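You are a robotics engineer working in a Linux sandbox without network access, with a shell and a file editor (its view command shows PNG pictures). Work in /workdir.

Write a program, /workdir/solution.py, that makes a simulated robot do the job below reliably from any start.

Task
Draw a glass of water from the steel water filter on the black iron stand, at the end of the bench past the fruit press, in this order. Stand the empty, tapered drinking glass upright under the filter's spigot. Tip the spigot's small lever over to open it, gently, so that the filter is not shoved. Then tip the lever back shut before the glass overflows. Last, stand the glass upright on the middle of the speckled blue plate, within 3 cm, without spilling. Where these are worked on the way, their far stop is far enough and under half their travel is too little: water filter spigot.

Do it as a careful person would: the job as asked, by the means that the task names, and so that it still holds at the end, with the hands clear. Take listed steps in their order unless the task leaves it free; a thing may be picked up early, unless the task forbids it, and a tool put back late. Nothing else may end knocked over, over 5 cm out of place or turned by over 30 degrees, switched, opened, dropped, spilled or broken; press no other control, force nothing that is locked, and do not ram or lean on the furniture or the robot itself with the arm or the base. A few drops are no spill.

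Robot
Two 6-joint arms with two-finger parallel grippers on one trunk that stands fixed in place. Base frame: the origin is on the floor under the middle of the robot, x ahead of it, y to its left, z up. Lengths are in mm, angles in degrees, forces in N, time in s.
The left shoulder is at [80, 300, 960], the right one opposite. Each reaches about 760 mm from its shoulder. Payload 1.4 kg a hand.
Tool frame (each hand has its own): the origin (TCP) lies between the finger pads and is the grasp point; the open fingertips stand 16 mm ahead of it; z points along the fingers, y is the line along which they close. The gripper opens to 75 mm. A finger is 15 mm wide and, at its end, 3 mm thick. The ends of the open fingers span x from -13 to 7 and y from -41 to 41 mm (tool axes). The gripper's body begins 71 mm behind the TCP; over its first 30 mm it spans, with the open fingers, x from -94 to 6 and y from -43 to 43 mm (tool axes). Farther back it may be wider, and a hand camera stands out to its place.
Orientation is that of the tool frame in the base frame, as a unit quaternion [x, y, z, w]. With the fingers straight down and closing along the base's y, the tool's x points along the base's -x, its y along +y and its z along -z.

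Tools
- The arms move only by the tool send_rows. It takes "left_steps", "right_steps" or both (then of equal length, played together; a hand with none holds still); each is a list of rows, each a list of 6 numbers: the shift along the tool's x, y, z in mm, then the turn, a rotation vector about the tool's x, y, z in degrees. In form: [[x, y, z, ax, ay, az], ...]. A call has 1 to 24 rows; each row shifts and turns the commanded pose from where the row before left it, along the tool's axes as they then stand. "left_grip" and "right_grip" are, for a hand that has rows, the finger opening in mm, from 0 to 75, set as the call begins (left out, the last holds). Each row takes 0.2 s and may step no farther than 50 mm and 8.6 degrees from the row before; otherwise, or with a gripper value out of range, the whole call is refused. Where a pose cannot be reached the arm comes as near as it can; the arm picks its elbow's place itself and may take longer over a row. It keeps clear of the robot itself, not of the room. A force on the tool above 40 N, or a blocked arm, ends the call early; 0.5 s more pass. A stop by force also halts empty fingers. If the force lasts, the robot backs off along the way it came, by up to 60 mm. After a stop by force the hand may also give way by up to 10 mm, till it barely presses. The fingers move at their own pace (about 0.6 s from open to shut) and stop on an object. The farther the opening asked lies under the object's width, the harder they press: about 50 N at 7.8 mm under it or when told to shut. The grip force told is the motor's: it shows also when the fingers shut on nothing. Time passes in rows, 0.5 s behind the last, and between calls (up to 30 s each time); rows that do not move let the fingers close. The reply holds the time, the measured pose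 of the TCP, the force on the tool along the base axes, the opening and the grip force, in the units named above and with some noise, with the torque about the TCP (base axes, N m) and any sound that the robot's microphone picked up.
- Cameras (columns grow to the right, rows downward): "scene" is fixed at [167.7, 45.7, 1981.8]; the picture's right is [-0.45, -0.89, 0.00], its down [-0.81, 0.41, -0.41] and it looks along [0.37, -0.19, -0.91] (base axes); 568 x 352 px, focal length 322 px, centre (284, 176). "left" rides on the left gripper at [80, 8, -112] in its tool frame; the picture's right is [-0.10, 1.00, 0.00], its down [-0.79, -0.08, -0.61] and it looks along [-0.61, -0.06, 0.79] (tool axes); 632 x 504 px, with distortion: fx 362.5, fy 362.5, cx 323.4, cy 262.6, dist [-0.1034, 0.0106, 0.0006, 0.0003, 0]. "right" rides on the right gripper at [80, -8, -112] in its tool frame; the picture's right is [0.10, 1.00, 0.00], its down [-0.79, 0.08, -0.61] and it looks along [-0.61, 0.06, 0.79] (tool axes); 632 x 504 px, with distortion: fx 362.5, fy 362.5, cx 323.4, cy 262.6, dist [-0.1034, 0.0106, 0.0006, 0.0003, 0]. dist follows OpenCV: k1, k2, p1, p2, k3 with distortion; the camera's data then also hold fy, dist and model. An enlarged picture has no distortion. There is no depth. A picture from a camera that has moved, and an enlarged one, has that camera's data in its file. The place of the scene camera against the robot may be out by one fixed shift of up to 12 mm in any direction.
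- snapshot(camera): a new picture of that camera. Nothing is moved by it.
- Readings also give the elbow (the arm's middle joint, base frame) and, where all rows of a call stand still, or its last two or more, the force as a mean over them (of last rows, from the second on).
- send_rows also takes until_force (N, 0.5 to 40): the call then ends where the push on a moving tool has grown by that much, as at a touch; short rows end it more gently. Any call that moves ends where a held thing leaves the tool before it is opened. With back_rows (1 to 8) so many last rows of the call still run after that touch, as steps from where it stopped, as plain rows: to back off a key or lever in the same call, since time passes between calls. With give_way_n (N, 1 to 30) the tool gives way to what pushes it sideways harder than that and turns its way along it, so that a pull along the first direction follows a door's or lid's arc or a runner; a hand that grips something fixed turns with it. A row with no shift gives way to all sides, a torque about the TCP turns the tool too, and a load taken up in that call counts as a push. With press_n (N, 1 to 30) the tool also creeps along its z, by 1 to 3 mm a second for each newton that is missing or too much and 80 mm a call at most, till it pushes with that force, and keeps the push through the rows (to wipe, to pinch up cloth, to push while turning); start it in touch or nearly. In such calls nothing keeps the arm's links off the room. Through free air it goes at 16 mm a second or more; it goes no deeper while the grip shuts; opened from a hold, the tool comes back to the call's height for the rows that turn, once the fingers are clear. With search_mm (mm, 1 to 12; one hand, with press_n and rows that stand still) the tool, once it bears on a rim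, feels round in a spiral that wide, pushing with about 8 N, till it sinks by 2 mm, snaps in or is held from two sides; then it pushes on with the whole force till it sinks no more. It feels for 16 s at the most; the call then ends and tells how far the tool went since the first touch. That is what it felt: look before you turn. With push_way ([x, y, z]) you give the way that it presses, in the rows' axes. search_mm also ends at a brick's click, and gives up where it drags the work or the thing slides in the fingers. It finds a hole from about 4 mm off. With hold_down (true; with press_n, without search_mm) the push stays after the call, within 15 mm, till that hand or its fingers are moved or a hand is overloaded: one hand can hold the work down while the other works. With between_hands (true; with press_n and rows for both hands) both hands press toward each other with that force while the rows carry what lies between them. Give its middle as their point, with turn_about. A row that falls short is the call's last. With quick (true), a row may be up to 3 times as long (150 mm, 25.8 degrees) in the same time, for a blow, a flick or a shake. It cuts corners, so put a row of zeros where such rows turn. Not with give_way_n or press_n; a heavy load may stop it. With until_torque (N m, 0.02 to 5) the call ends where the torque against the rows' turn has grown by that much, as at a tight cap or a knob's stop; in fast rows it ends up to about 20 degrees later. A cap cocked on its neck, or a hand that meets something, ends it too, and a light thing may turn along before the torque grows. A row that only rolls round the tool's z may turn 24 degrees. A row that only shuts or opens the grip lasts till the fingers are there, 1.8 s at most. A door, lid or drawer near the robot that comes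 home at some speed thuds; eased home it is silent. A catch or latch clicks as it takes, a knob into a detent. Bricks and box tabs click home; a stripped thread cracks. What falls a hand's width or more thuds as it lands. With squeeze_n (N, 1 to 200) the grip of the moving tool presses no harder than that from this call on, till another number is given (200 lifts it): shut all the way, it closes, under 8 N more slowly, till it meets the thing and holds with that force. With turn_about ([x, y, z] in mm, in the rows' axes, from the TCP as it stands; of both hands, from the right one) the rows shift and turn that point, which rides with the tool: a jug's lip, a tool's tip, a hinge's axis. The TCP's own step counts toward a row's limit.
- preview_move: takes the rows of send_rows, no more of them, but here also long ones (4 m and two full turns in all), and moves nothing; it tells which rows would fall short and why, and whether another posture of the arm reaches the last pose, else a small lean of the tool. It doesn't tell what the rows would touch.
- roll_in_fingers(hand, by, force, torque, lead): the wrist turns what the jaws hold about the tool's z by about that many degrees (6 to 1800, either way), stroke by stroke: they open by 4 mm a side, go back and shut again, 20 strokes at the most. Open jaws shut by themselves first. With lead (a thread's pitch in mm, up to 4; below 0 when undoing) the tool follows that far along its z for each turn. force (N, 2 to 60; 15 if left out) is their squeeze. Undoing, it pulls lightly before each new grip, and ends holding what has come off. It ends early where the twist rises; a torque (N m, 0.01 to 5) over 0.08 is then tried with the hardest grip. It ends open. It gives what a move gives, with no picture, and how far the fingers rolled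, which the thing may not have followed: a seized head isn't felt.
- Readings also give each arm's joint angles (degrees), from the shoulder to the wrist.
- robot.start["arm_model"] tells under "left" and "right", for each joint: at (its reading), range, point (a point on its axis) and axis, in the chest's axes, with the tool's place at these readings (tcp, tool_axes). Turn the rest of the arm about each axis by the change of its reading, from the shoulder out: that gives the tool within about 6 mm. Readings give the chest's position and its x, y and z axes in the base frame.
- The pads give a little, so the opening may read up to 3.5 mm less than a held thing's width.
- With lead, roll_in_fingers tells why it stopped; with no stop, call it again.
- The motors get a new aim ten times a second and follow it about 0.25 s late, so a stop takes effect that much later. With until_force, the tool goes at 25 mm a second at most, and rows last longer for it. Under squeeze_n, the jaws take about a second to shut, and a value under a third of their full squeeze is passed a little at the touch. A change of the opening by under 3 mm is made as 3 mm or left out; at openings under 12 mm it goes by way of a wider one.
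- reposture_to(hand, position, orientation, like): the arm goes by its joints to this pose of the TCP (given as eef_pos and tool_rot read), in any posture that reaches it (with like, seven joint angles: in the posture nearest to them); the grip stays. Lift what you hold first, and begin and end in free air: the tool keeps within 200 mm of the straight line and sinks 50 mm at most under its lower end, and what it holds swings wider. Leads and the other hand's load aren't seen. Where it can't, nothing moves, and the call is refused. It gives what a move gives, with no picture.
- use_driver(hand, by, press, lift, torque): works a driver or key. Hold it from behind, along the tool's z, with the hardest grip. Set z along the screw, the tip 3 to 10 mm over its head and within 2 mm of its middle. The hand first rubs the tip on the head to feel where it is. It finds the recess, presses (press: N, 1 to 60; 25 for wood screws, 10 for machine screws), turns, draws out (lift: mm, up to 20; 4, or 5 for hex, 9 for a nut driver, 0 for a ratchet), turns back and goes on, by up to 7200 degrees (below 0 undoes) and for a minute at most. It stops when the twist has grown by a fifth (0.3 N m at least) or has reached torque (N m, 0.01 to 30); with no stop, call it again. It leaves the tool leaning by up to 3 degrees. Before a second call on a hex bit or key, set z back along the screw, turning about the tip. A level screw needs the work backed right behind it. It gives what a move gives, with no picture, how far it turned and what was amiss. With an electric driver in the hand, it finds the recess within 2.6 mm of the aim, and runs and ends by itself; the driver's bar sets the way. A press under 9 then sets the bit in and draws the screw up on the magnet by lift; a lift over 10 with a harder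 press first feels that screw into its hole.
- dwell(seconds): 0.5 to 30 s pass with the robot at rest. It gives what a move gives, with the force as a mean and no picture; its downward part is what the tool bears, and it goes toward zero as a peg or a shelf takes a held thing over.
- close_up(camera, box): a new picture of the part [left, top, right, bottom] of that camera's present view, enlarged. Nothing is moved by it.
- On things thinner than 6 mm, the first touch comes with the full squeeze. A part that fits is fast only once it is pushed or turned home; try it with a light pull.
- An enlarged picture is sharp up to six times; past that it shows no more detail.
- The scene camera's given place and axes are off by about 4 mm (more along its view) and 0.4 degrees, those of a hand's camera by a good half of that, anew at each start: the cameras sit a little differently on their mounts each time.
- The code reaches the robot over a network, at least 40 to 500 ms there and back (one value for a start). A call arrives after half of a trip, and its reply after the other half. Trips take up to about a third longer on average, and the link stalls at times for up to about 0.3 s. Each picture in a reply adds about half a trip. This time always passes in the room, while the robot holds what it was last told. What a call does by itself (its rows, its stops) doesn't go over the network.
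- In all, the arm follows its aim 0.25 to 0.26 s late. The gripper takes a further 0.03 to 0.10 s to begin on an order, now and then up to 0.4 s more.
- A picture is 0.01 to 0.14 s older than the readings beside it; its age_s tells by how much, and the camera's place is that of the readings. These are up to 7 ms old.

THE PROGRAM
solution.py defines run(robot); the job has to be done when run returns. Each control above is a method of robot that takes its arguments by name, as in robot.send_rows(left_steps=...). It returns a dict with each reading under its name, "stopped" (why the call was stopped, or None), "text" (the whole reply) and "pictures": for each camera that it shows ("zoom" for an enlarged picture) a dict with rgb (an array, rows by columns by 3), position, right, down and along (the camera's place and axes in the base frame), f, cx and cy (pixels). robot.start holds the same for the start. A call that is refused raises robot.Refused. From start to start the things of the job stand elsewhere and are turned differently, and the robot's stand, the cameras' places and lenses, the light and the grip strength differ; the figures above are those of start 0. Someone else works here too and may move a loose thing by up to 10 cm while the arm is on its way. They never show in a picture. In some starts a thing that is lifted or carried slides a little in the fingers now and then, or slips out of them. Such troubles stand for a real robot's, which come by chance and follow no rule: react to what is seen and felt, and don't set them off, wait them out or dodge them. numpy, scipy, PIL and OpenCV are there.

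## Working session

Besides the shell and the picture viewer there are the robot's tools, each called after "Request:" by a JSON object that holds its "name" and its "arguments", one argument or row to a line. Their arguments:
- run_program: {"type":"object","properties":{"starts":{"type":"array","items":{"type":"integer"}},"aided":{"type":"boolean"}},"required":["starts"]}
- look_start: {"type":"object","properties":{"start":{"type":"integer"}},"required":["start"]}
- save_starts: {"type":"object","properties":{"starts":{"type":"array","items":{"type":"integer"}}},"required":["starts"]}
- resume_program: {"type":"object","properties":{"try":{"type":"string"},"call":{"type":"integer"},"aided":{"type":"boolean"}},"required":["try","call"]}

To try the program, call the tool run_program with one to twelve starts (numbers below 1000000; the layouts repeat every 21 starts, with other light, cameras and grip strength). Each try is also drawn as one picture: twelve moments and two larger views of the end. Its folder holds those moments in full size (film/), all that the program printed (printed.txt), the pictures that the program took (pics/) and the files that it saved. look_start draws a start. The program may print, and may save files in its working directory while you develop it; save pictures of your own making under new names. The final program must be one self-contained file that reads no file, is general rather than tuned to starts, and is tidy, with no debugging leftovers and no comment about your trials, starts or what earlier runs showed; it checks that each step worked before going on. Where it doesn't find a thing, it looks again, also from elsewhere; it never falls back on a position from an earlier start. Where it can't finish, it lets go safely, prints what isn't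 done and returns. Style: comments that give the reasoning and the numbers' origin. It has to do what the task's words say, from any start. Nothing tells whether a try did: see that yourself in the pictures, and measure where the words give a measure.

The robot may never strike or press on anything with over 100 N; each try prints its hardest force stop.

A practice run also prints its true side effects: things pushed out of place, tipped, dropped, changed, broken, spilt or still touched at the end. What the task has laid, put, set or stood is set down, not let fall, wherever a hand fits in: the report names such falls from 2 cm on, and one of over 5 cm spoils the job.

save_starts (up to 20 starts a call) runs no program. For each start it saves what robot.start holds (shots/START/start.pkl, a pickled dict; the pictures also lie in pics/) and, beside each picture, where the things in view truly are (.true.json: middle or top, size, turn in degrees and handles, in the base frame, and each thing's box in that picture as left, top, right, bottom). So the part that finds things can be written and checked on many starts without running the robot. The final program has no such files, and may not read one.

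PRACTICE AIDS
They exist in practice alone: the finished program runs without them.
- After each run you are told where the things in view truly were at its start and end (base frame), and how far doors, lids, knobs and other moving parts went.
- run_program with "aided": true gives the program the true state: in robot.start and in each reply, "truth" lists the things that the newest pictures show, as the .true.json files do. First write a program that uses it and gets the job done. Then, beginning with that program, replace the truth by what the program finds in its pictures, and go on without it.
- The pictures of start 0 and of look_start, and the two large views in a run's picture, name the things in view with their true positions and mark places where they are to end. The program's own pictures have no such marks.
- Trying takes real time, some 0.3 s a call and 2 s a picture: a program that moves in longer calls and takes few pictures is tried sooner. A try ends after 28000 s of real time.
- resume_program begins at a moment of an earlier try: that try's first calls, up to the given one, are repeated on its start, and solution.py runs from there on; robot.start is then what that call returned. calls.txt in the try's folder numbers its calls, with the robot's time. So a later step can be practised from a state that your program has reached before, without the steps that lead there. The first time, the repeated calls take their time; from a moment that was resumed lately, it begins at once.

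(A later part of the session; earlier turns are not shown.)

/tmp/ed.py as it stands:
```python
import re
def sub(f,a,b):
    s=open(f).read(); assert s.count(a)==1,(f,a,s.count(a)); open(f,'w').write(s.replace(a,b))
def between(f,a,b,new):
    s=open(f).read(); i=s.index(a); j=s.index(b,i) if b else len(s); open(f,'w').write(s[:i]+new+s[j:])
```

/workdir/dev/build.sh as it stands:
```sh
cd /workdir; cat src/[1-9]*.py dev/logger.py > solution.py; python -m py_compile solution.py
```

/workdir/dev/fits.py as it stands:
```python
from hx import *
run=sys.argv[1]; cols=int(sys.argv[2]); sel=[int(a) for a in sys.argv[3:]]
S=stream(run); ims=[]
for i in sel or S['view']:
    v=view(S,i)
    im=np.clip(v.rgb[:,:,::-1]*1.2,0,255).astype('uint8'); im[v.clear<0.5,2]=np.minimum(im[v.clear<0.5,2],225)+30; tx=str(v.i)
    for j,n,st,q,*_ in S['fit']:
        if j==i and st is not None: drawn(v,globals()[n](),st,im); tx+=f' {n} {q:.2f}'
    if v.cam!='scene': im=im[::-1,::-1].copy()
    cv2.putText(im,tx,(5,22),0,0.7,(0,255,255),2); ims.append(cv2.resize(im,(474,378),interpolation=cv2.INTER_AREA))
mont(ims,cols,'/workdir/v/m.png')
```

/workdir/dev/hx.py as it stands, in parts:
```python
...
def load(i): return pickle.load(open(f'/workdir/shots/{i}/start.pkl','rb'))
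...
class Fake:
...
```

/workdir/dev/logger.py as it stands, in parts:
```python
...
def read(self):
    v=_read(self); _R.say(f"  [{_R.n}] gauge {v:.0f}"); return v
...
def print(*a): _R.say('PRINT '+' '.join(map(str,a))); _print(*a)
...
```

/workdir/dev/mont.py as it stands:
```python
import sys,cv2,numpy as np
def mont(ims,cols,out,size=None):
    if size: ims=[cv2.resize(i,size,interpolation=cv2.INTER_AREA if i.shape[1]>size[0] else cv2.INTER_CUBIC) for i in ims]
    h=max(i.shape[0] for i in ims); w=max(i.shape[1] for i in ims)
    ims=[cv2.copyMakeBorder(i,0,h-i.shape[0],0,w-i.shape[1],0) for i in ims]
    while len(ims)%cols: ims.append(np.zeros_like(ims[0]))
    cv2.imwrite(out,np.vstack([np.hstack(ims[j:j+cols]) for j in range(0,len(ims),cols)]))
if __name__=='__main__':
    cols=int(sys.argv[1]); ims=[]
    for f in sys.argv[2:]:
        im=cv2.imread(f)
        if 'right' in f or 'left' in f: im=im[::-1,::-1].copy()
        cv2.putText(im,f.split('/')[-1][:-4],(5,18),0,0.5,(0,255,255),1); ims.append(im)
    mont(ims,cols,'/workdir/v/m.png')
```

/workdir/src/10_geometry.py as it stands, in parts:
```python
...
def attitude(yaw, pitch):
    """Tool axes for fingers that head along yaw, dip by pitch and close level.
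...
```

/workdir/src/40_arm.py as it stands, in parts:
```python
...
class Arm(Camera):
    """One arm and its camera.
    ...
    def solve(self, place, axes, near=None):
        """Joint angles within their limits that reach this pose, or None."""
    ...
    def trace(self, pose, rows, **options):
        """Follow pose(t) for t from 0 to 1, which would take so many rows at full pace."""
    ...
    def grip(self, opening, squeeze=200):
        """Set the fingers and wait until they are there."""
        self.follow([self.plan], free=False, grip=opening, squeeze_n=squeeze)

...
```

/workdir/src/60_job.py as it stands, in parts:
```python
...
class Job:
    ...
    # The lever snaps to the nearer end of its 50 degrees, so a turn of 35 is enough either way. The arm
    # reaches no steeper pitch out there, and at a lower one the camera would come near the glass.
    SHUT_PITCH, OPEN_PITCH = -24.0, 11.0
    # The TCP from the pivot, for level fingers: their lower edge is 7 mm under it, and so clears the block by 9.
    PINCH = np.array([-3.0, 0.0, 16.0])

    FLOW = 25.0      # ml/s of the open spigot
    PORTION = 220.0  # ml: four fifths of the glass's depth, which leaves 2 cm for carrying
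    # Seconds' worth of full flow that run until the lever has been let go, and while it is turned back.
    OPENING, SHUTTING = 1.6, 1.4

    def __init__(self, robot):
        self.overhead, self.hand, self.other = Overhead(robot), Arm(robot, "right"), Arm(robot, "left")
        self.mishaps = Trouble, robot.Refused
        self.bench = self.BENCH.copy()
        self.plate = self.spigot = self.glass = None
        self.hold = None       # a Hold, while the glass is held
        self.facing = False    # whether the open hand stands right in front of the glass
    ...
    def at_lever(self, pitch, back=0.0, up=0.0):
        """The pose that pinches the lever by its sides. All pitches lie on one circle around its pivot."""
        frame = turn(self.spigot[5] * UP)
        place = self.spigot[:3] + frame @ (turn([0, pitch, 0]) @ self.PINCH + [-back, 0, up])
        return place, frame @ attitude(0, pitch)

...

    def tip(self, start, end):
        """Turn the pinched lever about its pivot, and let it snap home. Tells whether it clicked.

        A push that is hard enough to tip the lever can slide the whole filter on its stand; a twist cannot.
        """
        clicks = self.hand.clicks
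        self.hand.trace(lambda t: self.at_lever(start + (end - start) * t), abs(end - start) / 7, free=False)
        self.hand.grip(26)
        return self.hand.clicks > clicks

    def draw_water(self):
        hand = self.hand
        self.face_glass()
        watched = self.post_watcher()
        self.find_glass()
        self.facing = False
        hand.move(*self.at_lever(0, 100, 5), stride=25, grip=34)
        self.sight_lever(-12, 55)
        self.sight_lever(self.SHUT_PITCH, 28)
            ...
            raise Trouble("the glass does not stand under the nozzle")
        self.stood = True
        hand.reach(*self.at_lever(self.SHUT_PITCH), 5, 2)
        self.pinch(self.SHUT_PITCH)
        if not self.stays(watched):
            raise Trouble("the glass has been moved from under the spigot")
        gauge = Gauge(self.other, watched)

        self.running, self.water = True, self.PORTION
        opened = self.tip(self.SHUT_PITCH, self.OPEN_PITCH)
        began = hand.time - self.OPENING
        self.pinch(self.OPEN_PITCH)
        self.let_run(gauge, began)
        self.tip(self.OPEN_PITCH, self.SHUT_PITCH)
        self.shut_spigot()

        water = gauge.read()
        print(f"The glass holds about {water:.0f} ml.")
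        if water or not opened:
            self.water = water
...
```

Request:
{"name": "run_program", "arguments": {
  "starts": [4,9,10,12],
  "aided": true
}}

```text
start 4: the program ran to its end; ended at 295 s after 184 calls; force stops 0; side effects: none; picture: runs/023_start4/film.png
truly, at the start (base frame, mm): drinking glass middle [586.0, -147.0, 968.0], turned -126.0 degrees; spot under the filter spigot top [685.0, -450.0, 910.0], turned -90.0 degrees; dinner plate middle [594.0, 163.0, 921.0], turned -13.0 degrees; coffee bean jar middle [500.0, 384.0, 960.0], turned 90.0 degrees; mug middle [471.0, 574.0, 954.0], turned 180.0 degrees; mug middle [610.0, 503.0, 954.0], turned 90.0 degrees; fifth bench cabinet drawer middle [644.0, -230.0, 755.0], slid to 0.0 (shut 0.0, open 410.0); fourth bench cabinet top drawer middle [644.0, 510.0, 755.0], slid to 0.0 (shut 0.0, open 410.0); coffee mill crank middle [675.0, 150.0, 1073.0], turned to 0.0 degrees (shut 0.0, open 360.0)
truly, at the end (base frame, mm): drinking glass middle [592.0, 166.0, 973.0], turned -95.0 degrees; spot under the filter spigot top [685.0, -450.0, 910.0], turned -90.0 degrees; dinner plate middle [594.0, 163.0, 921.0], turned -12.0 degrees; coffee bean jar middle [500.0, 384.0, 960.0], turned 90.0 degrees; mug middle [471.0, 574.0, 954.0], turned 180.0 degrees; mug middle [610.0, 503.0, 954.0], turned 90.0 degrees; coffee mill crank middle [675.0, 150.0, 1073.0], turned to 0.0 degrees (shut 0.0, open 360.0); baseboard heater thermostat dial middle [30.0, -597.0, 1215.0], turned to 0.0 degrees (shut 0.0, open 240.0); grain mill crank middle [687.0, 480.0, 1091.0], turned to 0.0 degrees (shut 0.0, open 360.0)
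truly, parts that move: fifth bench cabinet drawer slides from 0 (shut) to 410 (open) mm: 0 at the start, 0 to 0 on the way, 0 at the end; fourth bench cabinet top drawer slides from 0 (shut) to 410 (open) mm: 0 at the start, 0 to 0 on the way, 0 at the end; coffee mill crank turns from 0 (shut) to 360 (open) degrees: 0 at the start, 0 to 0 on the way, 0 at the end; water filter spigot turns from 0 (shut) to 50 (open) degrees: -0 at the start, -0 to -0 on the way, 0 at the end; baseboard heater thermostat dial turns from 0 (shut) to 240 (open) degrees: 0 at the start, 0 to 0 on the way, 0 at the end; fruit press lever turns from 0 (shut) to 75 (open) degrees: 0 at the start, 0 to 0 on the way, 0 at the end; grain mill crank turns from 0 (shut) to 360 (open) degrees: 0 at the start, 0 to 0 on the way, 0 at the end
Trouble: the glass has slid in the fingers
The glass holds about 195 ml.
The glass stands 5 mm from the plate's middle.

start 9: the program ran to its end; ended at 228 s after 157 calls; force stops 0; side effects: none; picture: runs/023_start9/film.png
truly, at the start (base frame, mm): drinking glass middle [607.0, -76.0, 968.0], turned 44.0 degrees; spot under the filter spigot top [685.0, -450.0, 910.0], turned -90.0 degrees; dinner plate middle [568.0, 173.0, 921.0], turned 103.0 degrees; coffee bean jar middle [500.0, 384.0, 960.0], turned 90.0 degrees; mug middle [471.0, 574.0, 954.0], turned 180.0 degrees; mug middle [610.0, 503.0, 954.0], turned 90.0 degrees; fifth bench cabinet drawer middle [644.0, -230.0, 755.0], slid to 0.0 (shut 0.0, open 410.0); fourth bench cabinet top drawer middle [644.0, 510.0, 755.0], slid to 0.0 (shut 0.0, open 410.0); coffee mill crank middle [675.0, 150.0, 1073.0], turned to 0.0 degrees (shut 0.0, open 360.0)
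truly, at the end (base frame, mm): drinking glass middle [568.0, 176.0, 973.0], turned 67.0 degrees; spot under the filter spigot top [685.0, -450.0, 910.0], turned -90.0 degrees; dinner plate middle [568.0, 173.0, 921.0], turned 103.0 degrees; coffee bean jar middle [500.0, 384.0, 960.0], turned 90.0 degrees; mug middle [471.0, 574.0, 954.0], turned 180.0 degrees; mug middle [610.0, 503.0, 954.0], turned 90.0 degrees; coffee mill crank middle [675.0, 150.0, 1073.0], turned to 0.0 degrees (shut 0.0, open 360.0); grain mill crank middle [687.0, 480.0, 1091.0], turned to 0.0 degrees (shut 0.0, open 360.0)
truly, parts that move: fifth bench cabinet drawer slides from 0 (shut) to 410 (open) mm: 0 at the start, 0 to 0 on the way, 0 at the end; fourth bench cabinet top drawer slides from 0 (shut) to 410 (open) mm: 0 at the start, 0 to 0 on the way, 0 at the end; coffee mill crank turns from 0 (shut) to 360 (open) degrees: 0 at the start, 0 to 0 on the way, 0 at the end; water filter spigot turns from 0 (shut) to 50 (open) degrees: -0 at the start, -0 to -0 on the way, 0 at the end; fruit press lever turns from 0 (shut) to 75 (open) degrees: 0 at the start, 0 to 0 on the way, 0 at the end; grain mill crank turns from 0 (shut) to 360 (open) degrees: 0 at the start, 0 to 0 on the way, 0 at the end
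The glass holds about 187 ml.
The glass stands 5 mm from the plate's middle.

start 10: the program ran to its end; ended at 246 s after 153 calls; force stops 0; side effects: none; picture: runs/023_start10/film.png
truly, at the start (base frame, mm): drinking glass middle [474.0, -187.0, 968.0], turned -154.0 degrees; spot under the filter spigot top [685.0, -450.0, 910.0], turned -90.0 degrees; dinner plate middle [566.0, 214.0, 921.0], turned -75.0 degrees; coffee bean jar middle [500.0, 412.0, 960.0], turned 90.0 degrees; mug middle [471.0, 602.0, 954.0], turned 180.0 degrees; fifth bench cabinet drawer middle [644.0, -230.0, 755.0], slid to 0.0 (shut 0.0, open 410.0); mug middle [610.0, 531.0, 954.0], turned 90.0 degrees; fourth bench cabinet top drawer middle [644.0, 510.0, 755.0], slid to 0.0 (shut 0.0, open 410.0); coffee mill crank middle [675.0, 150.0, 1073.0], turned to 0.0 degrees (shut 0.0, open 360.0)
truly, at the end (base frame, mm): drinking glass middle [561.0, 215.0, 973.0], turned -121.0 degrees; spot under the filter spigot top [685.0, -450.0, 910.0], turned -90.0 degrees; dinner plate middle [566.0, 214.0, 921.0], turned -75.0 degrees; coffee bean jar middle [500.0, 412.0, 960.0], turned 90.0 degrees; mug middle [471.0, 602.0, 954.0], turned 180.0 degrees; coffee mill crank middle [675.0, 150.0, 1073.0], turned to 0.0 degrees (shut 0.0, open 360.0); mug middle [610.0, 531.0, 954.0], turned 90.0 degrees; grain mill crank middle [687.0, 480.0, 1091.0], turned to 0.0 degrees (shut 0.0, open 360.0)
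truly, parts that move: fifth bench cabinet drawer slides from 0 (shut) to 410 (open) mm: 0 at the start, 0 to 0 on the way, 0 at the end; fourth bench cabinet top drawer slides from 0 (shut) to 410 (open) mm: 0 at the start, 0 to 0 on the way, 0 at the end; coffee mill crank turns from 0 (shut) to 360 (open) degrees: 0 at the start, 0 to 0 on the way, 0 at the end; water filter spigot turns from 0 (shut) to 50 (open) degrees: -0 at the start, -0 to -0 on the way, 0 at the end; fruit press lever turns from 0 (shut) to 75 (open) degrees: 0 at the start, 0 to 0 on the way, 0 at the end; grain mill crank turns from 0 (shut) to 360 (open) degrees: 0 at the start, 0 to 0 on the way, 0 at the end
The glass holds about 213 ml.
The glass stands 4 mm from the plate's middle.

start 12: the program ran to its end; ended at 185 s after 135 calls; force stops 0; side effects: none; picture: runs/023_start12/film.png
truly, at the start (base frame, mm): drinking glass middle [601.0, -103.0, 968.0], turned -108.0 degrees; spot under the filter spigot top [685.0, -450.0, 910.0], turned -90.0 degrees; dinner plate middle [528.0, 141.0, 921.0], turned 82.0 degrees; coffee bean jar middle [500.0, 376.0, 960.0], turned 90.0 degrees; mug middle [471.0, 566.0, 954.0], turned 180.0 degrees; mug middle [610.0, 495.0, 954.0], turned 90.0 degrees; fifth bench cabinet drawer middle [644.0, -230.0, 755.0], slid to 0.0 (shut 0.0, open 410.0); fourth bench cabinet top drawer middle [644.0, 510.0, 755.0], slid to 0.0 (shut 0.0, open 410.0); coffee mill crank middle [675.0, 150.0, 1073.0], turned to 0.0 degrees (shut 0.0, open 360.0)
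truly, at the end (base frame, mm): drinking glass middle [529.0, 145.0, 973.0], turned -92.0 degrees; spot under the filter spigot top [685.0, -450.0, 910.0], turned -90.0 degrees; dinner plate middle [528.0, 141.0, 921.0], turned 82.0 degrees; coffee bean jar middle [500.0, 376.0, 960.0], turned 90.0 degrees; mug middle [471.0, 566.0, 954.0], turned 180.0 degrees; mug middle [610.0, 495.0, 954.0], turned 90.0 degrees; coffee mill crank middle [675.0, 150.0, 1073.0], turned to 0.0 degrees (shut 0.0, open 360.0); baseboard heater thermostat dial middle [30.0, -597.0, 1215.0], turned to 0.0 degrees (shut 0.0, open 240.0); grain mill crank middle [687.0, 480.0, 1091.0], turned to 0.0 degrees (shut 0.0, open 360.0)
truly, parts that move: fifth bench cabinet drawer slides from 0 (shut) to 410 (open) mm: 0 at the start, 0 to 0 on the way, 0 at the end; fourth bench cabinet top drawer slides from 0 (shut) to 410 (open) mm: 0 at the start, 0 to 0 on the way, 0 at the end; coffee mill crank turns from 0 (shut) to 360 (open) degrees: 0 at the start, 0 to 0 on the way, 0 at the end; water filter spigot turns from 0 (shut) to 50 (open) degrees: -0 at the start, -0 to -0 on the way, 0 at the end; baseboard heater thermostat dial turns from 0 (shut) to 240 (open) degrees: 0 at the start, 0 to 0 on the way, 0 at the end; fruit press lever turns from 0 (shut) to 75 (open) degrees: 0 at the start, 0 to 0 on the way, 0 at the end; grain mill crank turns from 0 (shut) to 360 (open) degrees: 0 at the start, 0 to 0 on the way, 0 at the end
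The glass holds about 219 ml.
The glass stands 4 mm from the plate's middle.
```

View /workdir/runs/023_start4/film.png

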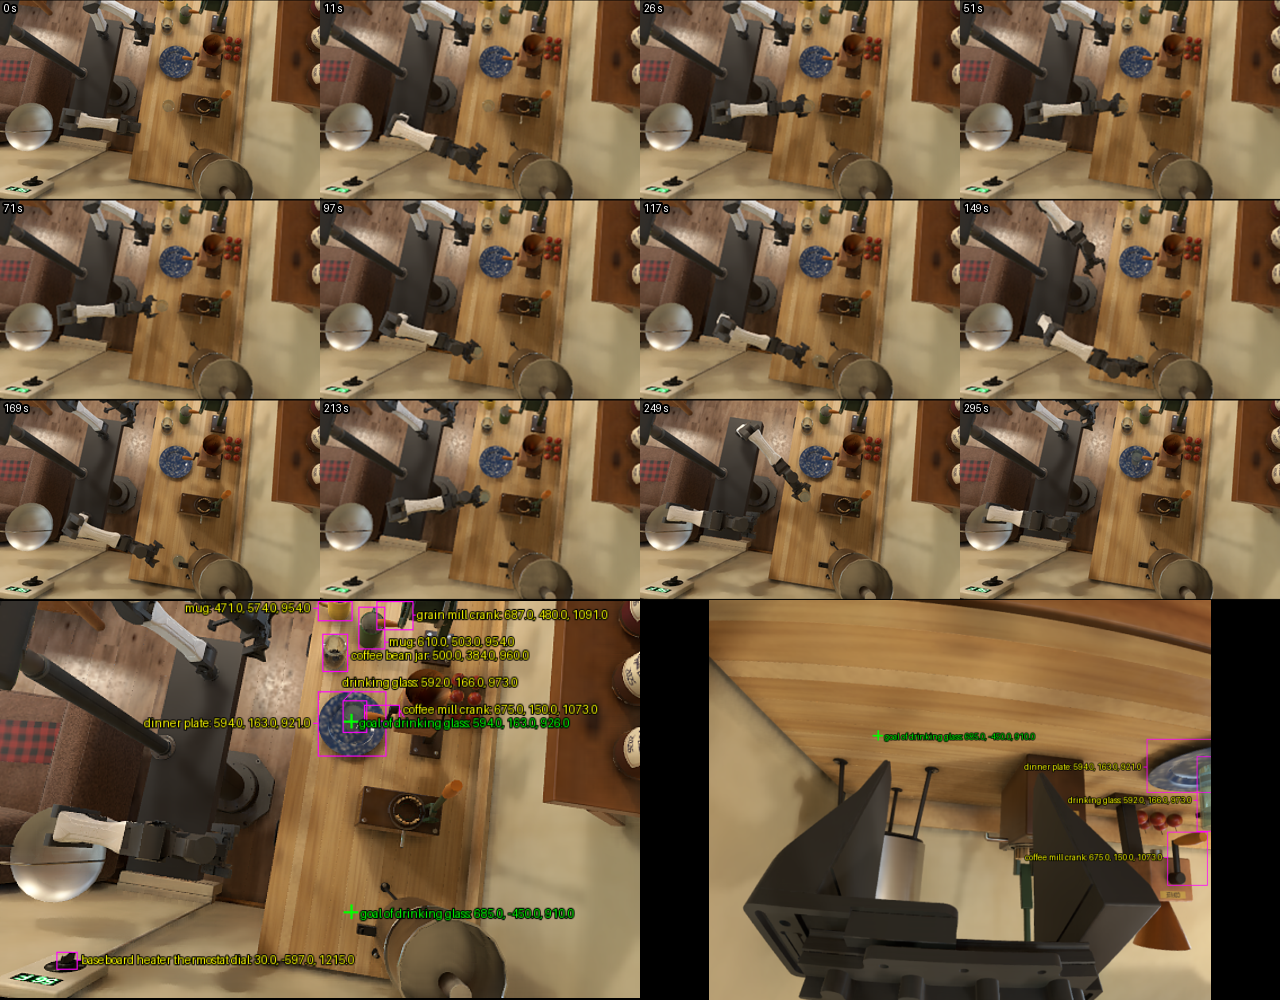

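```bash
cd /workdir; tail -52 runs/023_start4/fits.txt | cut -c1-150; grep -h -E "gauge|tip|pinch" runs/023_start9/fits.txt | cut -c1-120
```

```text
  [133] held d [ 0 -1  0  0  0] q 0.92 err [-11   0  -1]
[134] 212.8 fetch_glass>carry>reach r [ 550  -94 1004] w 64.5 g 556 -95 926 1 
  [135] held d [1 1 0 0 0] q 0.91 err [-10   0  -1]
[136] 215.5 set_down>carry>reach r [552 -93 996] w 64.5 g 557 -93 919 0 
  [137] held d [-1 -1  0  0  0] q 0.90 err [-10  -2   0]
[138] 218.7 stand_on_plate>set_down>lower r [551 -93 987] w 64.5 g 556 -93 910 0 
[139] 220.4 set_down>lower>bear r [551 -93 986] w 64.5 g 557 -93 910 0 
[140] 221.9 set_down>let_go>grip r [550 -92 984] w 74.4 g 557 -93 910 0 
[141] 224.9 stand_on_plate>set_down>let_go r [ 480 -122  988] w 74.4 g 557 -93 910 0 
[142] 227.1 stand_on_plate>park>rise r [ 480 -122 1106] w 74.4 g 557 -93 910 0 
[143] 230.1 stand_on_plate>park>swing r [ 317 -302 1110] w 74.4 g 557 -93 910 0 
[144] 234.9 find_glass>overlook>swing l [ 460  -26 1061] w 75.0 g 557 -93 910 0 
  [146] left Glass [550 -87 905] [-1.2  2.8  0. ] q 0.82 err [-7  6 -5]
[147] 238.6 fetch_glass>pick>reach l [505 -46 974] w 75.0 g 557 -93 910 0 
  [148] left Glass [571 -84 909] [-0.6 -0.3  0. ] q 0.82 err [14  9 -1]
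[149] 241.5 fetch_glass>pick>reach l [535 -66 966] w 75.0 g 557 -93 910 0 
[150] 242.9 fetch_glass>pick>reach l [536 -67 971] w 75.0 g 557 -93 910 0 
  [151] left Glass [569 -83 908] [-0.2  0.1  0. ] q 0.91 err [12 10 -2]
[152] 245.6 fetch_glass>pick>reach l [559 -86 970] w 75.0 g 557 -93 910 0 
  [153] left Glass [568 -84 908] [ 0.2 -0.4  0. ] q 0.93 err [11  9 -2]
[154] 247.6 fetch_glass>pick>grip l [558 -87 971] w 66.7 g 557 -93 910 0 
  [155] held d [1 1 0 0 0] q 0.89 err [11 10 -2]
  [157] scene Plate [600 162 906] [-0.  -0.2  0. ] q 0.97 err [ 6 -1 -4]
[158] 252.1 carry_onto_plate>carry>bear l [559 -87 973] w 66.7 g 558 -93 910 0 
[159] 254.2 carry_onto_plate>carry>reach l [558 -88 994] w 66.7 g 558 -94 930 1 
[160] 255.6 carry_onto_plate>carry>reach l [ 560  -86 1004] w 66.7 g 558 -94 939 1 
  [161] held d [-2  1  1  0  1] q 0.96 err [ 9 12  1]
[162] 259.0 carry_onto_plate>carry>reach l [ 550  -20 1005] w 65.7 g 548 -26 942 2 
  [163] held d [-1  3  0  2  0] q 0.88 err [ 9 13  0]
[164] 262.5 carry_onto_plate>carry>reach l [ 543   44 1004] w 65.7 g 541 39 943 1 
  [165] held d [ 1 -1  0  0 -1] q 0.99 err [10 10 -1]
[166] 266.0 carry_onto_plate>carry>reach l [ 536  108 1007] w 65.7 g 535 105 947 1 
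  [167] held d [-1  0  0  0  0] q 0.80 err [ 7 10 -3]
[168] 269.4 carry_onto_plate>carry>reach l [ 526  172 1003] w 65.7 g 525 170 944 1 
  [169] held d [ 3  0 -1  0 -2] q 0.79 err [ 9 10 -5]
  [170] left Plate [603 174 900] [-0.1  0.4  0. ] q 0.95 err [  9  11 -10]
[171] 273.8 carry_onto_plate>carry>reach l [558 176 987] w 65.7 g 557 174 929 0 
[172] 275.0 carry_onto_plate>carry>reach l [563 176 991] w 65.7 g 561 174 932 0 
  [173] held d [ 0 -1  0  0  0] q 0.80 err [ 9  8 -5]
  [174] left Plate [603 172 901] [-0.1  0.5  0. ] q 0.94 err [ 9  9 -9]
[175] 279.3 set_down>carry>reach l [588 167 976] w 65.7 g 587 167 918 0 
  [176] held d [-2  1  1  0  1] q 0.76 err [ 6  8 -4]
[177] 282.3 carry_onto_plate>set_down>lower l [591 166 974] w 65.7 g 590 167 915 1 
[178] 284.0 set_down>lower>bear l [591 166 973] w 65.7 g 591 166 915 2 
[179] 285.1 set_down>let_go>grip l [591 166 972] w 75.0 g 592 166 915 0 
[180] 288.1 carry_onto_plate>set_down>let_go l [519 185 975] w 75.0 g 592 166 915 0 
[181] 290.3 stand_on_plate>park>rise l [ 518  186 1089] w 75.0 g 592 166 915 0 
[182] 293.4 stand_on_plate>park>swing l [ 302  292 1091] w 75.0 g 592 166 915 0 
  [183] scene Plate [600 162 905] [-0.  -0.2  0. ] q 0.98 err [ 6 -1 -5]
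  [184] scene Glass [597 154 945] [ 0.3 -0.3  0. ] q 0.84 err [  5 -12  30]
PRINT The glass stands 5 mm from the plate's middle.
peak 138 MB cpu 55 s
[63] 92.5 draw_water>pinch>grip r [ 699 -448 1115] w 11.6 g 696 -455 910 0 
[66] 95.5 fill_glass>draw_water>tip r [ 706 -447 1115] w 11.6 g 696 -455 910 0 
[67] 97.4 draw_water>tip>grip r [ 706 -448 1116] w 25.6 g 696 -455 910 0 ['heard: click']
[68] 98.4 draw_water>pinch>grip r [ 705 -448 1116] w 11.8 g 696 -455 910 0 
  [69] gauge 101
[71] 102.8 fill_glass>draw_water>tip r [ 698 -450 1114] w 11.8 g 696 -455 910 0 
[72] 103.8 draw_water>tip>grip r [ 698 -450 1114] w 25.8 g 696 -455 910 0 ['heard: click']
  [76] gauge 187
```

```bash
cd /workdir; cat > /tmp/e5.py <<'E'
exec(open('/tmp/ed.py').read())
f='src/60_job.py'
between(f,'    def tip(self','    def draw_water','''    def tip(self, start, end):
        """Turn the pinched lever about its pivot, and let it snap home. Gives the time at which the turn ended.

        A push that is hard enough to tip the lever can slide the whole filter on its stand; a twist cannot.
        """
        self.hand.trace(lambda t: self.at_lever(start + (end - start) * t), abs(end - start) / 7, free=False)
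        ended = self.hand.time
        self.hand.grip(26)
        return ended

''')
sub(f,'''        self.running, self.water = True, self.PORTION
        opened = self.tip(self.SHUT_PITCH, self.OPEN_PITCH)
        began = hand.time - self.OPENING
''','''        self.running, self.water, clicks = True, self.PORTION, hand.clicks
        began = self.tip(self.SHUT_PITCH, self.OPEN_PITCH) - self.OPENING
        opened = hand.clicks > clicks
''')
sub(f,'''    # Seconds' worth of full flow that run until the lever has been let go, and while it is turned back.
    OPENING, SHUTTING = 1.6, 1.4''','''    # Seconds' worth of full flow that run while the lever is turned open, and while it is turned back.
    OPENING, SHUTTING = 0.6, 1.4''')
E
python /tmp/e5.py; sh dev/build.sh
```

```text
(no output)
```

Request:
{"name": "run_program", "arguments": {
  "starts": [43,45,47,48,49,55],
  "aided": true
}}

```text
start 43: the program ran to its end; ended at 221 s after 154 calls; force stops 0; side effects: none; picture: runs/024_start43/film.png
truly, at the start (base frame, mm): drinking glass middle [536.0, -243.0, 968.0], turned 88.0 degrees; spot under the filter spigot top [685.0, -450.0, 910.0], turned -90.0 degrees; dinner plate middle [501.0, -8.0, 921.0], turned 172.0 degrees; mug middle [471.0, 360.0, 954.0], turned 180.0 degrees; coffee bean jar middle [500.0, 170.0, 960.0], turned 90.0 degrees; dent corn jar middle [500.0, 500.0, 960.0], turned 90.0 degrees; mug middle [610.0, 289.0, 954.0], turned 90.0 degrees; fifth bench cabinet drawer middle [644.0, -230.0, 755.0], slid to 0.0 (shut 0.0, open 410.0); fourth bench cabinet top drawer middle [644.0, 510.0, 755.0], slid to 0.0 (shut 0.0, open 410.0); coffee mill crank middle [675.0, 150.0, 1073.0], turned to 0.0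 degrees (shut 0.0, open 360.0)
truly, at the end (base frame, mm): drinking glass middle [497.0, -9.0, 973.0], turned 105.0 degrees; spot under the filter spigot top [685.0, -450.0, 910.0], turned -90.0 degrees; dinner plate middle [501.0, -8.0, 921.0], turned 172.0 degrees; mug middle [471.0, 360.0, 954.0], turned 180.0 degrees; coffee bean jar middle [500.0, 170.0, 960.0], turned 90.0 degrees; dent corn jar middle [500.0, 500.0, 960.0], turned 90.0 degrees; mug middle [610.0, 289.0, 954.0], turned 90.0 degrees; coffee mill crank middle [675.0, 150.0, 1073.0], turned to 0.0 degrees (shut 0.0, open 360.0); grain mill crank middle [687.0, 480.0, 1091.0], turned to 0.0 degrees (shut 0.0, open 360.0)
truly, parts that move: fifth bench cabinet drawer slides from 0 (shut) to 410 (open) mm: 0 at the start, 0 to 0 on the way, 0 at the end; fourth bench cabinet top drawer slides from 0 (shut) to 410 (open) mm: 0 at the start, 0 to 0 on the way, 0 at the end; coffee mill crank turns from 0 (shut) to 360 (open) degrees: 0 at the start, 0 to 0 on the way, 0 at the end; water filter spigot turns from 0 (shut) to 50 (open) degrees: -0 at the start, -0 to -0 on the way, 0 at the end; fruit press lever turns from 0 (shut) to 75 (open) degrees: 0 at the start, 0 to 0 on the way, 0 at the end; grain mill crank turns from 0 (shut) to 360 (open) degrees: 0 at the start, 0 to 0 on the way, 0 at the end
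Trouble: the glass has slid in the fingers
The glass holds about 226 ml.
The glass stands 3 mm from the plate's middle.

start 45: the program ran to its end; ended at 488 s after 344 calls; force stops 0; side effects: none; picture: runs/024_start45/film.png
truly, at the start (base frame, mm): drinking glass middle [449.0, -472.0, 968.0], turned -60.0 degrees; spot under the filter spigot top [685.0, -500.0, 910.0], turned -90.0 degrees; dinner plate middle [513.0, -56.0, 921.0], turned -169.0 degrees; mug middle [471.0, 337.0, 954.0], turned 180.0 degrees; coffee bean jar middle [500.0, 147.0, 960.0], turned 90.0 degrees; dent corn jar middle [500.0, 477.0, 960.0], turned 90.0 degrees; mug middle [610.0, 266.0, 954.0], turned 90.0 degrees; baseboard heater thermostat dial middle [30.0, -647.0, 1215.0], turned to 0.0 degrees (shut 0.0, open 240.0); hanging scale pan middle [-200.0, -443.0, 1014.0], slid to 0.0 (shut 0.0, open 50.0); fourth bench cabinet top drawer middle [644.0, 460.0, 755.0], slid to 0.0 (shut 0.0, open 410.0)
truly, at the end (base frame, mm): drinking glass middle [512.0, -56.0, 973.0], turned -8.0 degrees; spot under the filter spigot top [685.0, -500.0, 910.0], turned -90.0 degrees; dinner plate middle [513.0, -56.0, 921.0], turned -169.0 degrees; mug middle [471.0, 337.0, 954.0], turned 180.0 degrees; coffee bean jar middle [500.0, 147.0, 960.0], turned 90.0 degrees; dent corn jar middle [500.0, 477.0, 960.0], turned 90.0 degrees; mug middle [610.0, 266.0, 954.0], turned 90.0 degrees; coffee mill crank middle [675.0, 100.0, 1073.0], turned to 0.0 degrees (shut 0.0, open 360.0); meat bowl middle [500.0, 597.0, 933.0], turned 90.0 degrees; grain mill crank middle [687.0, 430.0, 1091.0], turned to 0.0 degrees (shut 0.0, open 360.0)
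truly, parts that move: baseboard heater thermostat dial turns from 0 (shut) to 240 (open) degrees: 0 at the start, 0 to 0 on the way, 0 at the end; hanging scale pan slides from 0 (shut) to 50 (open) mm: 0 at the start, 0 to 0 on the way, 0 at the end; fourth bench cabinet top drawer slides from 0 (shut) to 410 (open) mm: 0 at the start, 0 to 0 on the way, 0 at the end; water filter spigot turns from 0 (shut) to 50 (open) degrees: -0 at the start, -0 to -0 on the way, 0 at the end; fruit press lever turns from 0 (shut) to 75 (open) degrees: 0 at the start, 0 to 0 on the way, 0 at the end; fifth bench cabinet drawer slides from 0 (shut) to 410 (open) mm: 0 at the start, 0 to 0 on the way, 0 at the end; coffee mill crank turns from 0 (shut) to 360 (open) degrees: 0 at the start, 0 to 0 on the way, 0 at the end; grain mill crank turns from 0 (shut) to 360 (open) degrees: 0 at the start, 0 to 0 on the way, 0 at the end
The glass holds about 226 ml.
Trouble: a pose is out of reach
Trouble: a pose is out of reach
Trouble: a pose is out of reach
Trouble: a pose is out of reach
Trouble: a pose is out of reach
Trouble: a pose is out of reach
Trouble: a pose is out of reach
Not done: stand the glass on the plate

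start 47: the program ran to its end; ended at 224 s after 122 calls; force stops 0; side effects: none; picture: runs/024_start47/film.png
truly, at the start (base frame, mm): drinking glass middle [559.0, -404.0, 968.0], turned 20.0 degrees; spot under the filter spigot top [685.0, -450.0, 910.0], turned -90.0 degrees; water filter spigot middle [690.0, -450.0, 1116.0], turned to -0.0 degrees (shut 0.0, open 50.0); dinner plate middle [608.0, 39.0, 921.0], turned -74.0 degrees; coffee bean jar middle [529.0, 230.0, 960.0], turned 90.0 degrees; mug middle [500.0, 420.0, 954.0], turned 180.0 degrees; mug middle [639.0, 349.0, 954.0], turned 90.0 degrees; dent corn jar middle [529.0, 560.0, 960.0], turned 90.0 degrees; fifth bench cabinet drawer middle [644.0, -230.0, 755.0], slid to 0.0 (shut 0.0, open 410.0); fourth bench cabinet top drawer middle [644.0, 510.0, 755.0], slid to 0.0 (shut 0.0, open 410.0); coffee mill crank middle [675.0, 150.0, 1073.0], turned to 0.0 degrees (shut 0.0, open 360.0)
truly, at the end (base frame, mm): drinking glass middle [595.0, 30.0, 973.0], turned 65.0 degrees; spot under the filter spigot top [685.0, -450.0, 910.0], turned -90.0 degrees; water filter spigot middle [691.0, -450.0, 1116.0], turned to 0.0 degrees (shut 0.0, open 50.0); dinner plate middle [608.0, 39.0, 921.0], turned -74.0 degrees; coffee bean jar middle [529.0, 230.0, 960.0], turned 90.0 degrees; mug middle [500.0, 420.0, 954.0], turned 180.0 degrees; mug middle [639.0, 349.0, 954.0], turned 90.0 degrees; dent corn jar middle [529.0, 560.0, 960.0], turned 90.0 degrees; coffee mill crank middle [675.0, 150.0, 1073.0], turned to 0.0 degrees (shut 0.0, open 360.0)
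truly, parts that move: water filter spigot turns from 0 (shut) to 50 (open) degrees: -0 at the start, -0 to 50 on the way, 0 at the end; fifth bench cabinet drawer slides from 0 (shut) to 410 (open) mm: 0 at the start, 0 to 0 on the way, 0 at the end; fourth bench cabinet top drawer slides from 0 (shut) to 410 (open) mm: 0 at the start, 0 to 0 on the way, 0 at the end; coffee mill crank turns from 0 (shut) to 360 (open) degrees: 0 at the start, 0 to 0 on the way, 0 at the end; fruit press lever turns from 0 (shut) to 75 (open) degrees: 0 at the start, 0 to 0 on the way, 0 at the end; grain mill crank turns from 0 (shut) to 360 (open) degrees: 0 at the start, 0 to 0 on the way, 0 at the end
The glass holds about 232 ml.
The glass stands 14 mm from the plate's middle.

start 48: the program ran to its end; ended at 192 s after 128 calls; force stops 0; side effects: none; picture: runs/024_start48/film.png
truly, at the start (base frame, mm): drinking glass middle [518.0, -180.0, 968.0], turned -27.0 degrees; spot under the filter spigot top [685.0, -450.0, 910.0], turned -90.0 degrees; water filter spigot middle [690.0, -450.0, 1116.0], turned to -0.0 degrees (shut 0.0, open 50.0); dinner plate middle [563.0, 47.0, 921.0], turned 25.0 degrees; mug middle [471.0, 498.0, 954.0], turned 180.0 degrees; mug middle [610.0, 427.0, 954.0], turned 90.0 degrees; fifth bench cabinet drawer middle [644.0, -230.0, 755.0], slid to 0.0 (shut 0.0, open 410.0); fourth bench cabinet top drawer middle [644.0, 510.0, 755.0], slid to 0.0 (shut 0.0, open 410.0)
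truly, at the end (base frame, mm): drinking glass middle [562.0, 47.0, 973.0], turned -5.0 degrees; spot under the filter spigot top [685.0, -450.0, 910.0], turned -90.0 degrees; water filter spigot middle [691.0, -450.0, 1116.0], turned to 0.0 degrees (shut 0.0, open 50.0); dinner plate middle [563.0, 47.0, 921.0], turned 25.0 degrees; mug middle [471.0, 498.0, 954.0], turned 180.0 degrees; mug middle [610.0, 427.0, 954.0], turned 90.0 degrees; coffee mill crank middle [675.0, 150.0, 1073.0], turned to 0.0 degrees (shut 0.0, open 360.0)
truly, parts that move: water filter spigot turns from 0 (shut) to 50 (open) degrees: -0 at the start, -0 to 50 on the way, 0 at the end; fifth bench cabinet drawer slides from 0 (shut) to 410 (open) mm: 0 at the start, 0 to 0 on the way, 0 at the end; fourth bench cabinet top drawer slides from 0 (shut) to 410 (open) mm: 0 at the start, 0 to 0 on the way, 0 at the end; fruit press lever turns from 0 (shut) to 75 (open) degrees: 0 at the start, 0 to 0 on the way, 0 at the end; coffee mill crank turns from 0 (shut) to 360 (open) degrees: 0 at the start, 0 to 0 on the way, 0 at the end; grain mill crank turns from 0 (shut) to 360 (open) degrees: 0 at the start, 0 to 0 on the way, 0 at the end
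The glass holds about 216 ml.
The glass stands 1 mm from the plate's middle.

start 49: the program ran to its end; ended at 191 s after 119 calls; force stops 0; side effects: none; picture: runs/024_start49/film.png
truly, at the start (base frame, mm): drinking glass middle [522.0, -313.0, 968.0], turned 12.0 degrees; spot under the filter spigot top [685.0, -450.0, 910.0], turned -90.0 degrees; dinner plate middle [528.0, -37.0, 921.0], turned -40.0 degrees; mug middle [471.0, 382.0, 954.0], turned 180.0 degrees; coffee bean jar middle [500.0, 192.0, 960.0], turned 90.0 degrees; dent corn jar middle [500.0, 522.0, 960.0], turned 90.0 degrees; mug middle [610.0, 311.0, 954.0], turned 90.0 degrees; fifth bench cabinet drawer middle [644.0, -230.0, 755.0], slid to 0.0 (shut 0.0, open 410.0); venison cube middle [515.0, 627.0, 930.0], turned 90.0 degrees; meat bowl middle [500.0, 642.0, 933.0], turned 90.0 degrees; fourth bench cabinet top drawer middle [644.0, 510.0, 755.0], slid to 0.0 (shut 0.0, open 410.0); coffee mill crank middle [675.0, 150.0, 1073.0], turned to 0.0 degrees (shut 0.0, open 360.0)
truly, at the end (base frame, mm): drinking glass middle [524.0, -38.0, 973.0], turned 40.0 degrees; spot under the filter spigot top [685.0, -450.0, 910.0], turned -90.0 degrees; dinner plate middle [528.0, -37.0, 921.0], turned -40.0 degrees; mug middle [471.0, 382.0, 954.0], turned 180.0 degrees; coffee bean jar middle [500.0, 192.0, 960.0], turned 90.0 degrees; dent corn jar middle [500.0, 522.0, 960.0], turned 90.0 degrees; mug middle [610.0, 311.0, 954.0], turned 90.0 degrees; coffee mill crank middle [675.0, 150.0, 1073.0], turned to 0.0 degrees (shut 0.0, open 360.0); baseboard heater thermostat dial middle [30.0, -597.0, 1215.0], turned to 0.0 degrees (shut 0.0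, open 240.0); grain mill crank middle [687.0, 480.0, 1091.0], turned to 0.0 degrees (shut 0.0, open 360.0); venison cube middle [515.0, 627.0, 930.0], turned 90.0 degrees; meat bowl middle [500.0, 642.0, 933.0], turned 90.0 degrees
truly, parts that move: fifth bench cabinet drawer slides from 0 (shut) to 410 (open) mm: 0 at the start, 0 to 0 on the way, 0 at the end; fourth bench cabinet top drawer slides from 0 (shut) to 410 (open) mm: 0 at the start, 0 to 0 on the way, 0 at the end; coffee mill crank turns from 0 (shut) to 360 (open) degrees: 0 at the start, 0 to 0 on the way, 0 at the end; water filter spigot turns from 0 (shut) to 50 (open) degrees: -0 at the start, -0 to 0.1 on the way, 0 at the end; baseboard heater thermostat dial turns from 0 (shut) to 240 (open) degrees: 0 at the start, 0 to 0 on the way, 0 at the end; fruit press lever turns from 0 (shut) to 75 (open) degrees: 0 at the start, 0 to 0 on the way, 0 at the end; grain mill crank turns from 0 (shut) to 360 (open) degrees: 0 at the start, 0 to 0 on the way, 0 at the end
The glass holds about 210 ml.
The glass stands 4 mm from the plate's middle.

start 55: the program ran to its end; ended at 202 s after 123 calls; force stops 0; side effects: none; picture: runs/024_start55/film.png
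truly, at the start (base frame, mm): drinking glass middle [485.0, -352.0, 968.0], turned 179.0 degrees; spot under the filter spigot top [685.0, -450.0, 910.0], turned -90.0 degrees; dinner plate middle [516.0, -48.0, 921.0], turned -104.0 degrees; coffee bean jar middle [500.0, 271.0, 960.0], turned 90.0 degrees; mug middle [471.0, 461.0, 954.0], turned 180.0 degrees; mug middle [610.0, 390.0, 954.0], turned 90.0 degrees; dent corn jar middle [500.0, 601.0, 960.0], turned 90.0 degrees; fifth bench cabinet drawer middle [644.0, -230.0, 755.0], slid to 0.0 (shut 0.0, open 410.0); fourth bench cabinet top drawer middle [644.0, 510.0, 755.0], slid to 0.0 (shut 0.0, open 410.0); coffee mill crank middle [675.0, 150.0, 1073.0], turned to 0.0 degrees (shut 0.0, open 360.0)
truly, at the end (base frame, mm): drinking glass middle [515.0, -49.0, 973.0], turned -147.0 degrees; spot under the filter spigot top [685.0, -450.0, 910.0], turned -90.0 degrees; dinner plate middle [516.0, -48.0, 921.0], turned -104.0 degrees; coffee bean jar middle [500.0, 271.0, 960.0], turned 90.0 degrees; mug middle [471.0, 461.0, 954.0], turned 180.0 degrees; mug middle [610.0, 390.0, 954.0], turned 90.0 degrees; dent corn jar middle [500.0, 601.0, 960.0], turned 90.0 degrees; coffee mill crank middle [675.0, 150.0, 1073.0], turned to 0.0 degrees (shut 0.0, open 360.0); baseboard heater thermostat dial middle [30.0, -597.0, 1215.0], turned to 0.0 degrees (shut 0.0, open 240.0); grain mill crank middle [687.0, 480.0, 1091.0], turned to 0.0 degrees (shut 0.0, open 360.0)
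truly, parts that move: fifth bench cabinet drawer slides from 0 (shut) to 410 (open) mm: 0 at the start, 0 to 0 on the way, 0 at the end; fourth bench cabinet top drawer slides from 0 (shut) to 410 (open) mm: 0 at the start, 0 to 0 on the way, 0 at the end; coffee mill crank turns from 0 (shut) to 360 (open) degrees: 0 at the start, 0 to 0 on the way, 0 at the end; water filter spigot turns from 0 (shut) to 50 (open) degrees: -0 at the start, -0 to 0.4 on the way, 0 at the end; baseboard heater thermostat dial turns from 0 (shut) to 240 (open) degrees: 0 at the start, 0 to 0 on the way, 0 at the end; fruit press lever turns from 0 (shut) to 75 (open) degrees: 0 at the start, 0 to 0 on the way, 0 at the end; grain mill crank turns from 0 (shut) to 360 (open) degrees: 0 at the start, 0 to 0 on the way, 0 at the end
The glass holds about 216 ml.
The glass stands 0 mm from the plate's middle.
```

```bash
cd /workdir; grep -m1 -B6 -A8 "out of reach" runs/024_start45/fits.txt | cut -c1-260; echo; tail -24 runs/024_start47/fits.txt | cut -c1-150
```

```text
  [119] held d [-1 -2  1 -1  1] q 0.68 err [9 2 1]
[120] 174.4 carry_onto_plate>set_down>lower r [512 -60 972] w 64.4 g 509 -56 915 1 
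[121] 176.1 set_down>lower>bear r [512 -60 971] w 64.4 g 509 -56 915 1 
[122] 177.5 set_down>let_go>grip r [512 -60 970] w 75.1 g 509 -56 915 0 
[123] 180.4 carry_onto_plate>set_down>let_go r [445 -95 974] w 75.1 g 509 -56 915 0 
[124] 182.5 stand_on_plate>park>rise r [ 443  -95 1090] w 75.1 g 509 -56 915 0 
PRINT Trouble: a pose is out of reach
[125] 183.3 get_clear>let_go>grip r [ 443  -95 1090] w 75.1 g 509 -56 915 0 
[126] 186.2 get_clear>let_go r [ 377 -129 1096] w 75.1 g 509 -56 915 0 
  [128] scene Plate [505 -68 910] [-0.3 -0.2  0. ] q 1.00 err [ -8 -12   0]
[129] 189.5 find_glass>overlook>swing r [ 417 -112 1051] w 75.1 g 509 -56 915 0 
  [131] right Glass [516 -55 914] [0.4 0.6 0. ] q 0.84 err [ 7  1 -1]
[132] 193.1 fetch_glass>pick>reach r [456 -89 972] w 75.1 g 509 -56 915 0 
  [133] right Glass [523 -56 914] [-0.2 -0.8  0. ] q 0.92 err [14  0 -1]
[134] 195.7 fetch_glass>pick>reach r [486 -74 970] w 75.1 g 509 -56 915 0 

[101] 184.7 carry_onto_plate>carry>reach r [ 552  -70 1034] w 64.5 g 566 -77 944 2 
  [102] held d [-2 -1  0  1  1] q 0.69 err [-21   3   2]
[103] 188.9 carry_onto_plate>carry>reach r [ 559    7 1037] w 64.5 g 575 0 946 3 
  [104] held d [ 6  6 -3 -1  1] q 0.67 err [-15   8   0]
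[105] 192.1 carry_onto_plate>carry>reach r [ 551   -2 1028] w 64.5 g 565 -5 935 3 
[106] 193.4 carry_onto_plate>carry>reach r [ 552   -2 1040] w 64.5 g 566 -6 946 4 
  [107] held d [0 0 0 0 0] q 0.64 err [-12   7   3]
  [108] right Plate [586  40 909] [1.3 1.  0. ] q 1.00 err [-22   1  -1]
[109] 198.5 carry_onto_plate>carry>reach r [ 551   19 1030] w 64.5 g 568 13 938 4 
[110] 199.8 carry_onto_plate>carry>reach r [ 553   20 1025] w 64.5 g 570 14 933 4 
  [111] held d [ 0  0  1  1 -2] q 0.73 err [-14   9   2]
  [112] right Plate [584  42 908] [1.2 1.  0. ] q 0.86 err [-24   3  -2]
[113] 205.2 set_down>carry>reach r [ 577   38 1015] w 64.5 g 594 31 924 3 
  [114] held d [-1 -1  0 -1  1] q 0.68 err [-16   8   1]
[115] 209.0 carry_onto_plate>set_down>lower r [ 577   36 1006] w 64.5 g 593 30 914 4 
[116] 211.0 set_down>lower>bear r [ 576   37 1003] w 64.5 g 593 30 914 4 
[117] 212.2 set_down>let_go>grip r [ 576   37 1003] w 75.0 g 595 30 915 0 
[118] 215.5 carry_onto_plate>set_down>let_go r [ 511    0 1004] w 75.0 g 595 30 915 0 
[119] 217.8 stand_on_plate>park>rise r [ 511    0 1122] w 75.0 g 595 30 915 0 
[120] 222.2 stand_on_plate>park>swing r [ 330 -300 1114] w 75.0 g 595 30 915 0 
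  [121] scene Plate [613  38 907] [ 0.1 -0.3  0. ] q 0.91 err [ 5 -1 -3]
  [122] scene Glass [594  18 943] [ 0.5 -0.4  0. ] q 0.91 err [ -1 -12  28]
PRINT The glass stands 14 mm from the plate's middle.
peak 135 MB cpu 40 s
```

```bash
cd /workdir/dev; python fits.py 024_start47 3 95 102 104 107 111 114; grep "held" ../runs/024_start47/fits.txt | tail -14; cat > t1.py <<'E'
from hx import *
for i in (3,0):
  st=load(i); a=Arm(Fake(st),'right'); print(a.home[0],a.pivots[0])
  for x,z,p in ((306,1100,55),(306,1110,55),(306,1100,45),(330,1100,45),(330,1120,40),(306,1100,35)):
    print(x,z,p,a.solve(np.r_[x,a.home[0][1],z],attitude(0,p)))
E
python t1.py
```

```text
  [80] held d [0 0 0 0 0] q 0.75 err [-21   0   3]
  [83] held d [0 0 0 0 0] q 0.74 err [-20   2   8]
  [86] held d [0 0 0 1 0] q 0.75 err [-19   3   7]
  [88] held d [ 3  0 -2  0  4] q 0.78 err [-16   3   3]
  [90] held d [-2  0  3  1 -6] q 0.81 err [-17   4   6]
  [92] held d [-1  1  0  0  1] q 0.76 err [-22   2   5]
  [94] held d [ 0  0 -2  0  1] q 0.75 err [-23   3   3]
  [98] held d [-1 -1  1 -1  0] q 0.79 err [-21   1   4]
  [100] held d [ 3  2 -1  0  1] q 0.76 err [-19   5   2]
  [102] held d [-2 -1  0  1  1] q 0.69 err [-21   3   2]
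  [104] held d [ 6  6 -3 -1  1] q 0.67 err [-15   8   0]
  [107] held d [0 0 0 0 0] q 0.64 err [-12   7   3]
  [111] held d [ 0  0  1  1 -2] q 0.73 err [-14   9   2]
  [114] held d [-1 -1  0 -1  1] q 0.68 err [-16   8   1]
[ 159.8 -541.1  882.9] [  60.  -300.   918.9]
306 1100 55 [-52.2   5.9  72.7  78.1  63.  -46.6]
306 1110 55 [-52.2   7.1  68.9  80.8  63.  -46.6]
306 1100 45 [-56.5  -0.5  83.5  68.2  53.9 -46.9]
330 1100 45 [-52.7   1.8  81.5  65.5  55.8 -42.9]
330 1120 40 [-54.7   0.2  80.8  64.4  51.3 -42.2]
306 1100 35 [-60.7  -6.2  93.9  57.4  44.4 -45.7]
[ 305.8 -301.5  884.4] [  60.  -300.   919.1]
306 1100 55 [ -0.5 -22.1  98.1  69.   89.7  -0.4]
306 1110 55 [ -0.5 -21.   94.9  71.1  89.7  -0.4]
306 1100 45 [ -0.6 -31.3 107.8  58.5  89.6  -0.4]
330 1100 45 [ -0.5 -26.6 105.8  55.8  89.7  -0.3]
330 1120 40 [ -0.5 -29.2 105.2  54.1  89.6  -0.3]
306 1100 35 [ -0.7 -40.4 117.6  47.8  89.5  -0.4]
```

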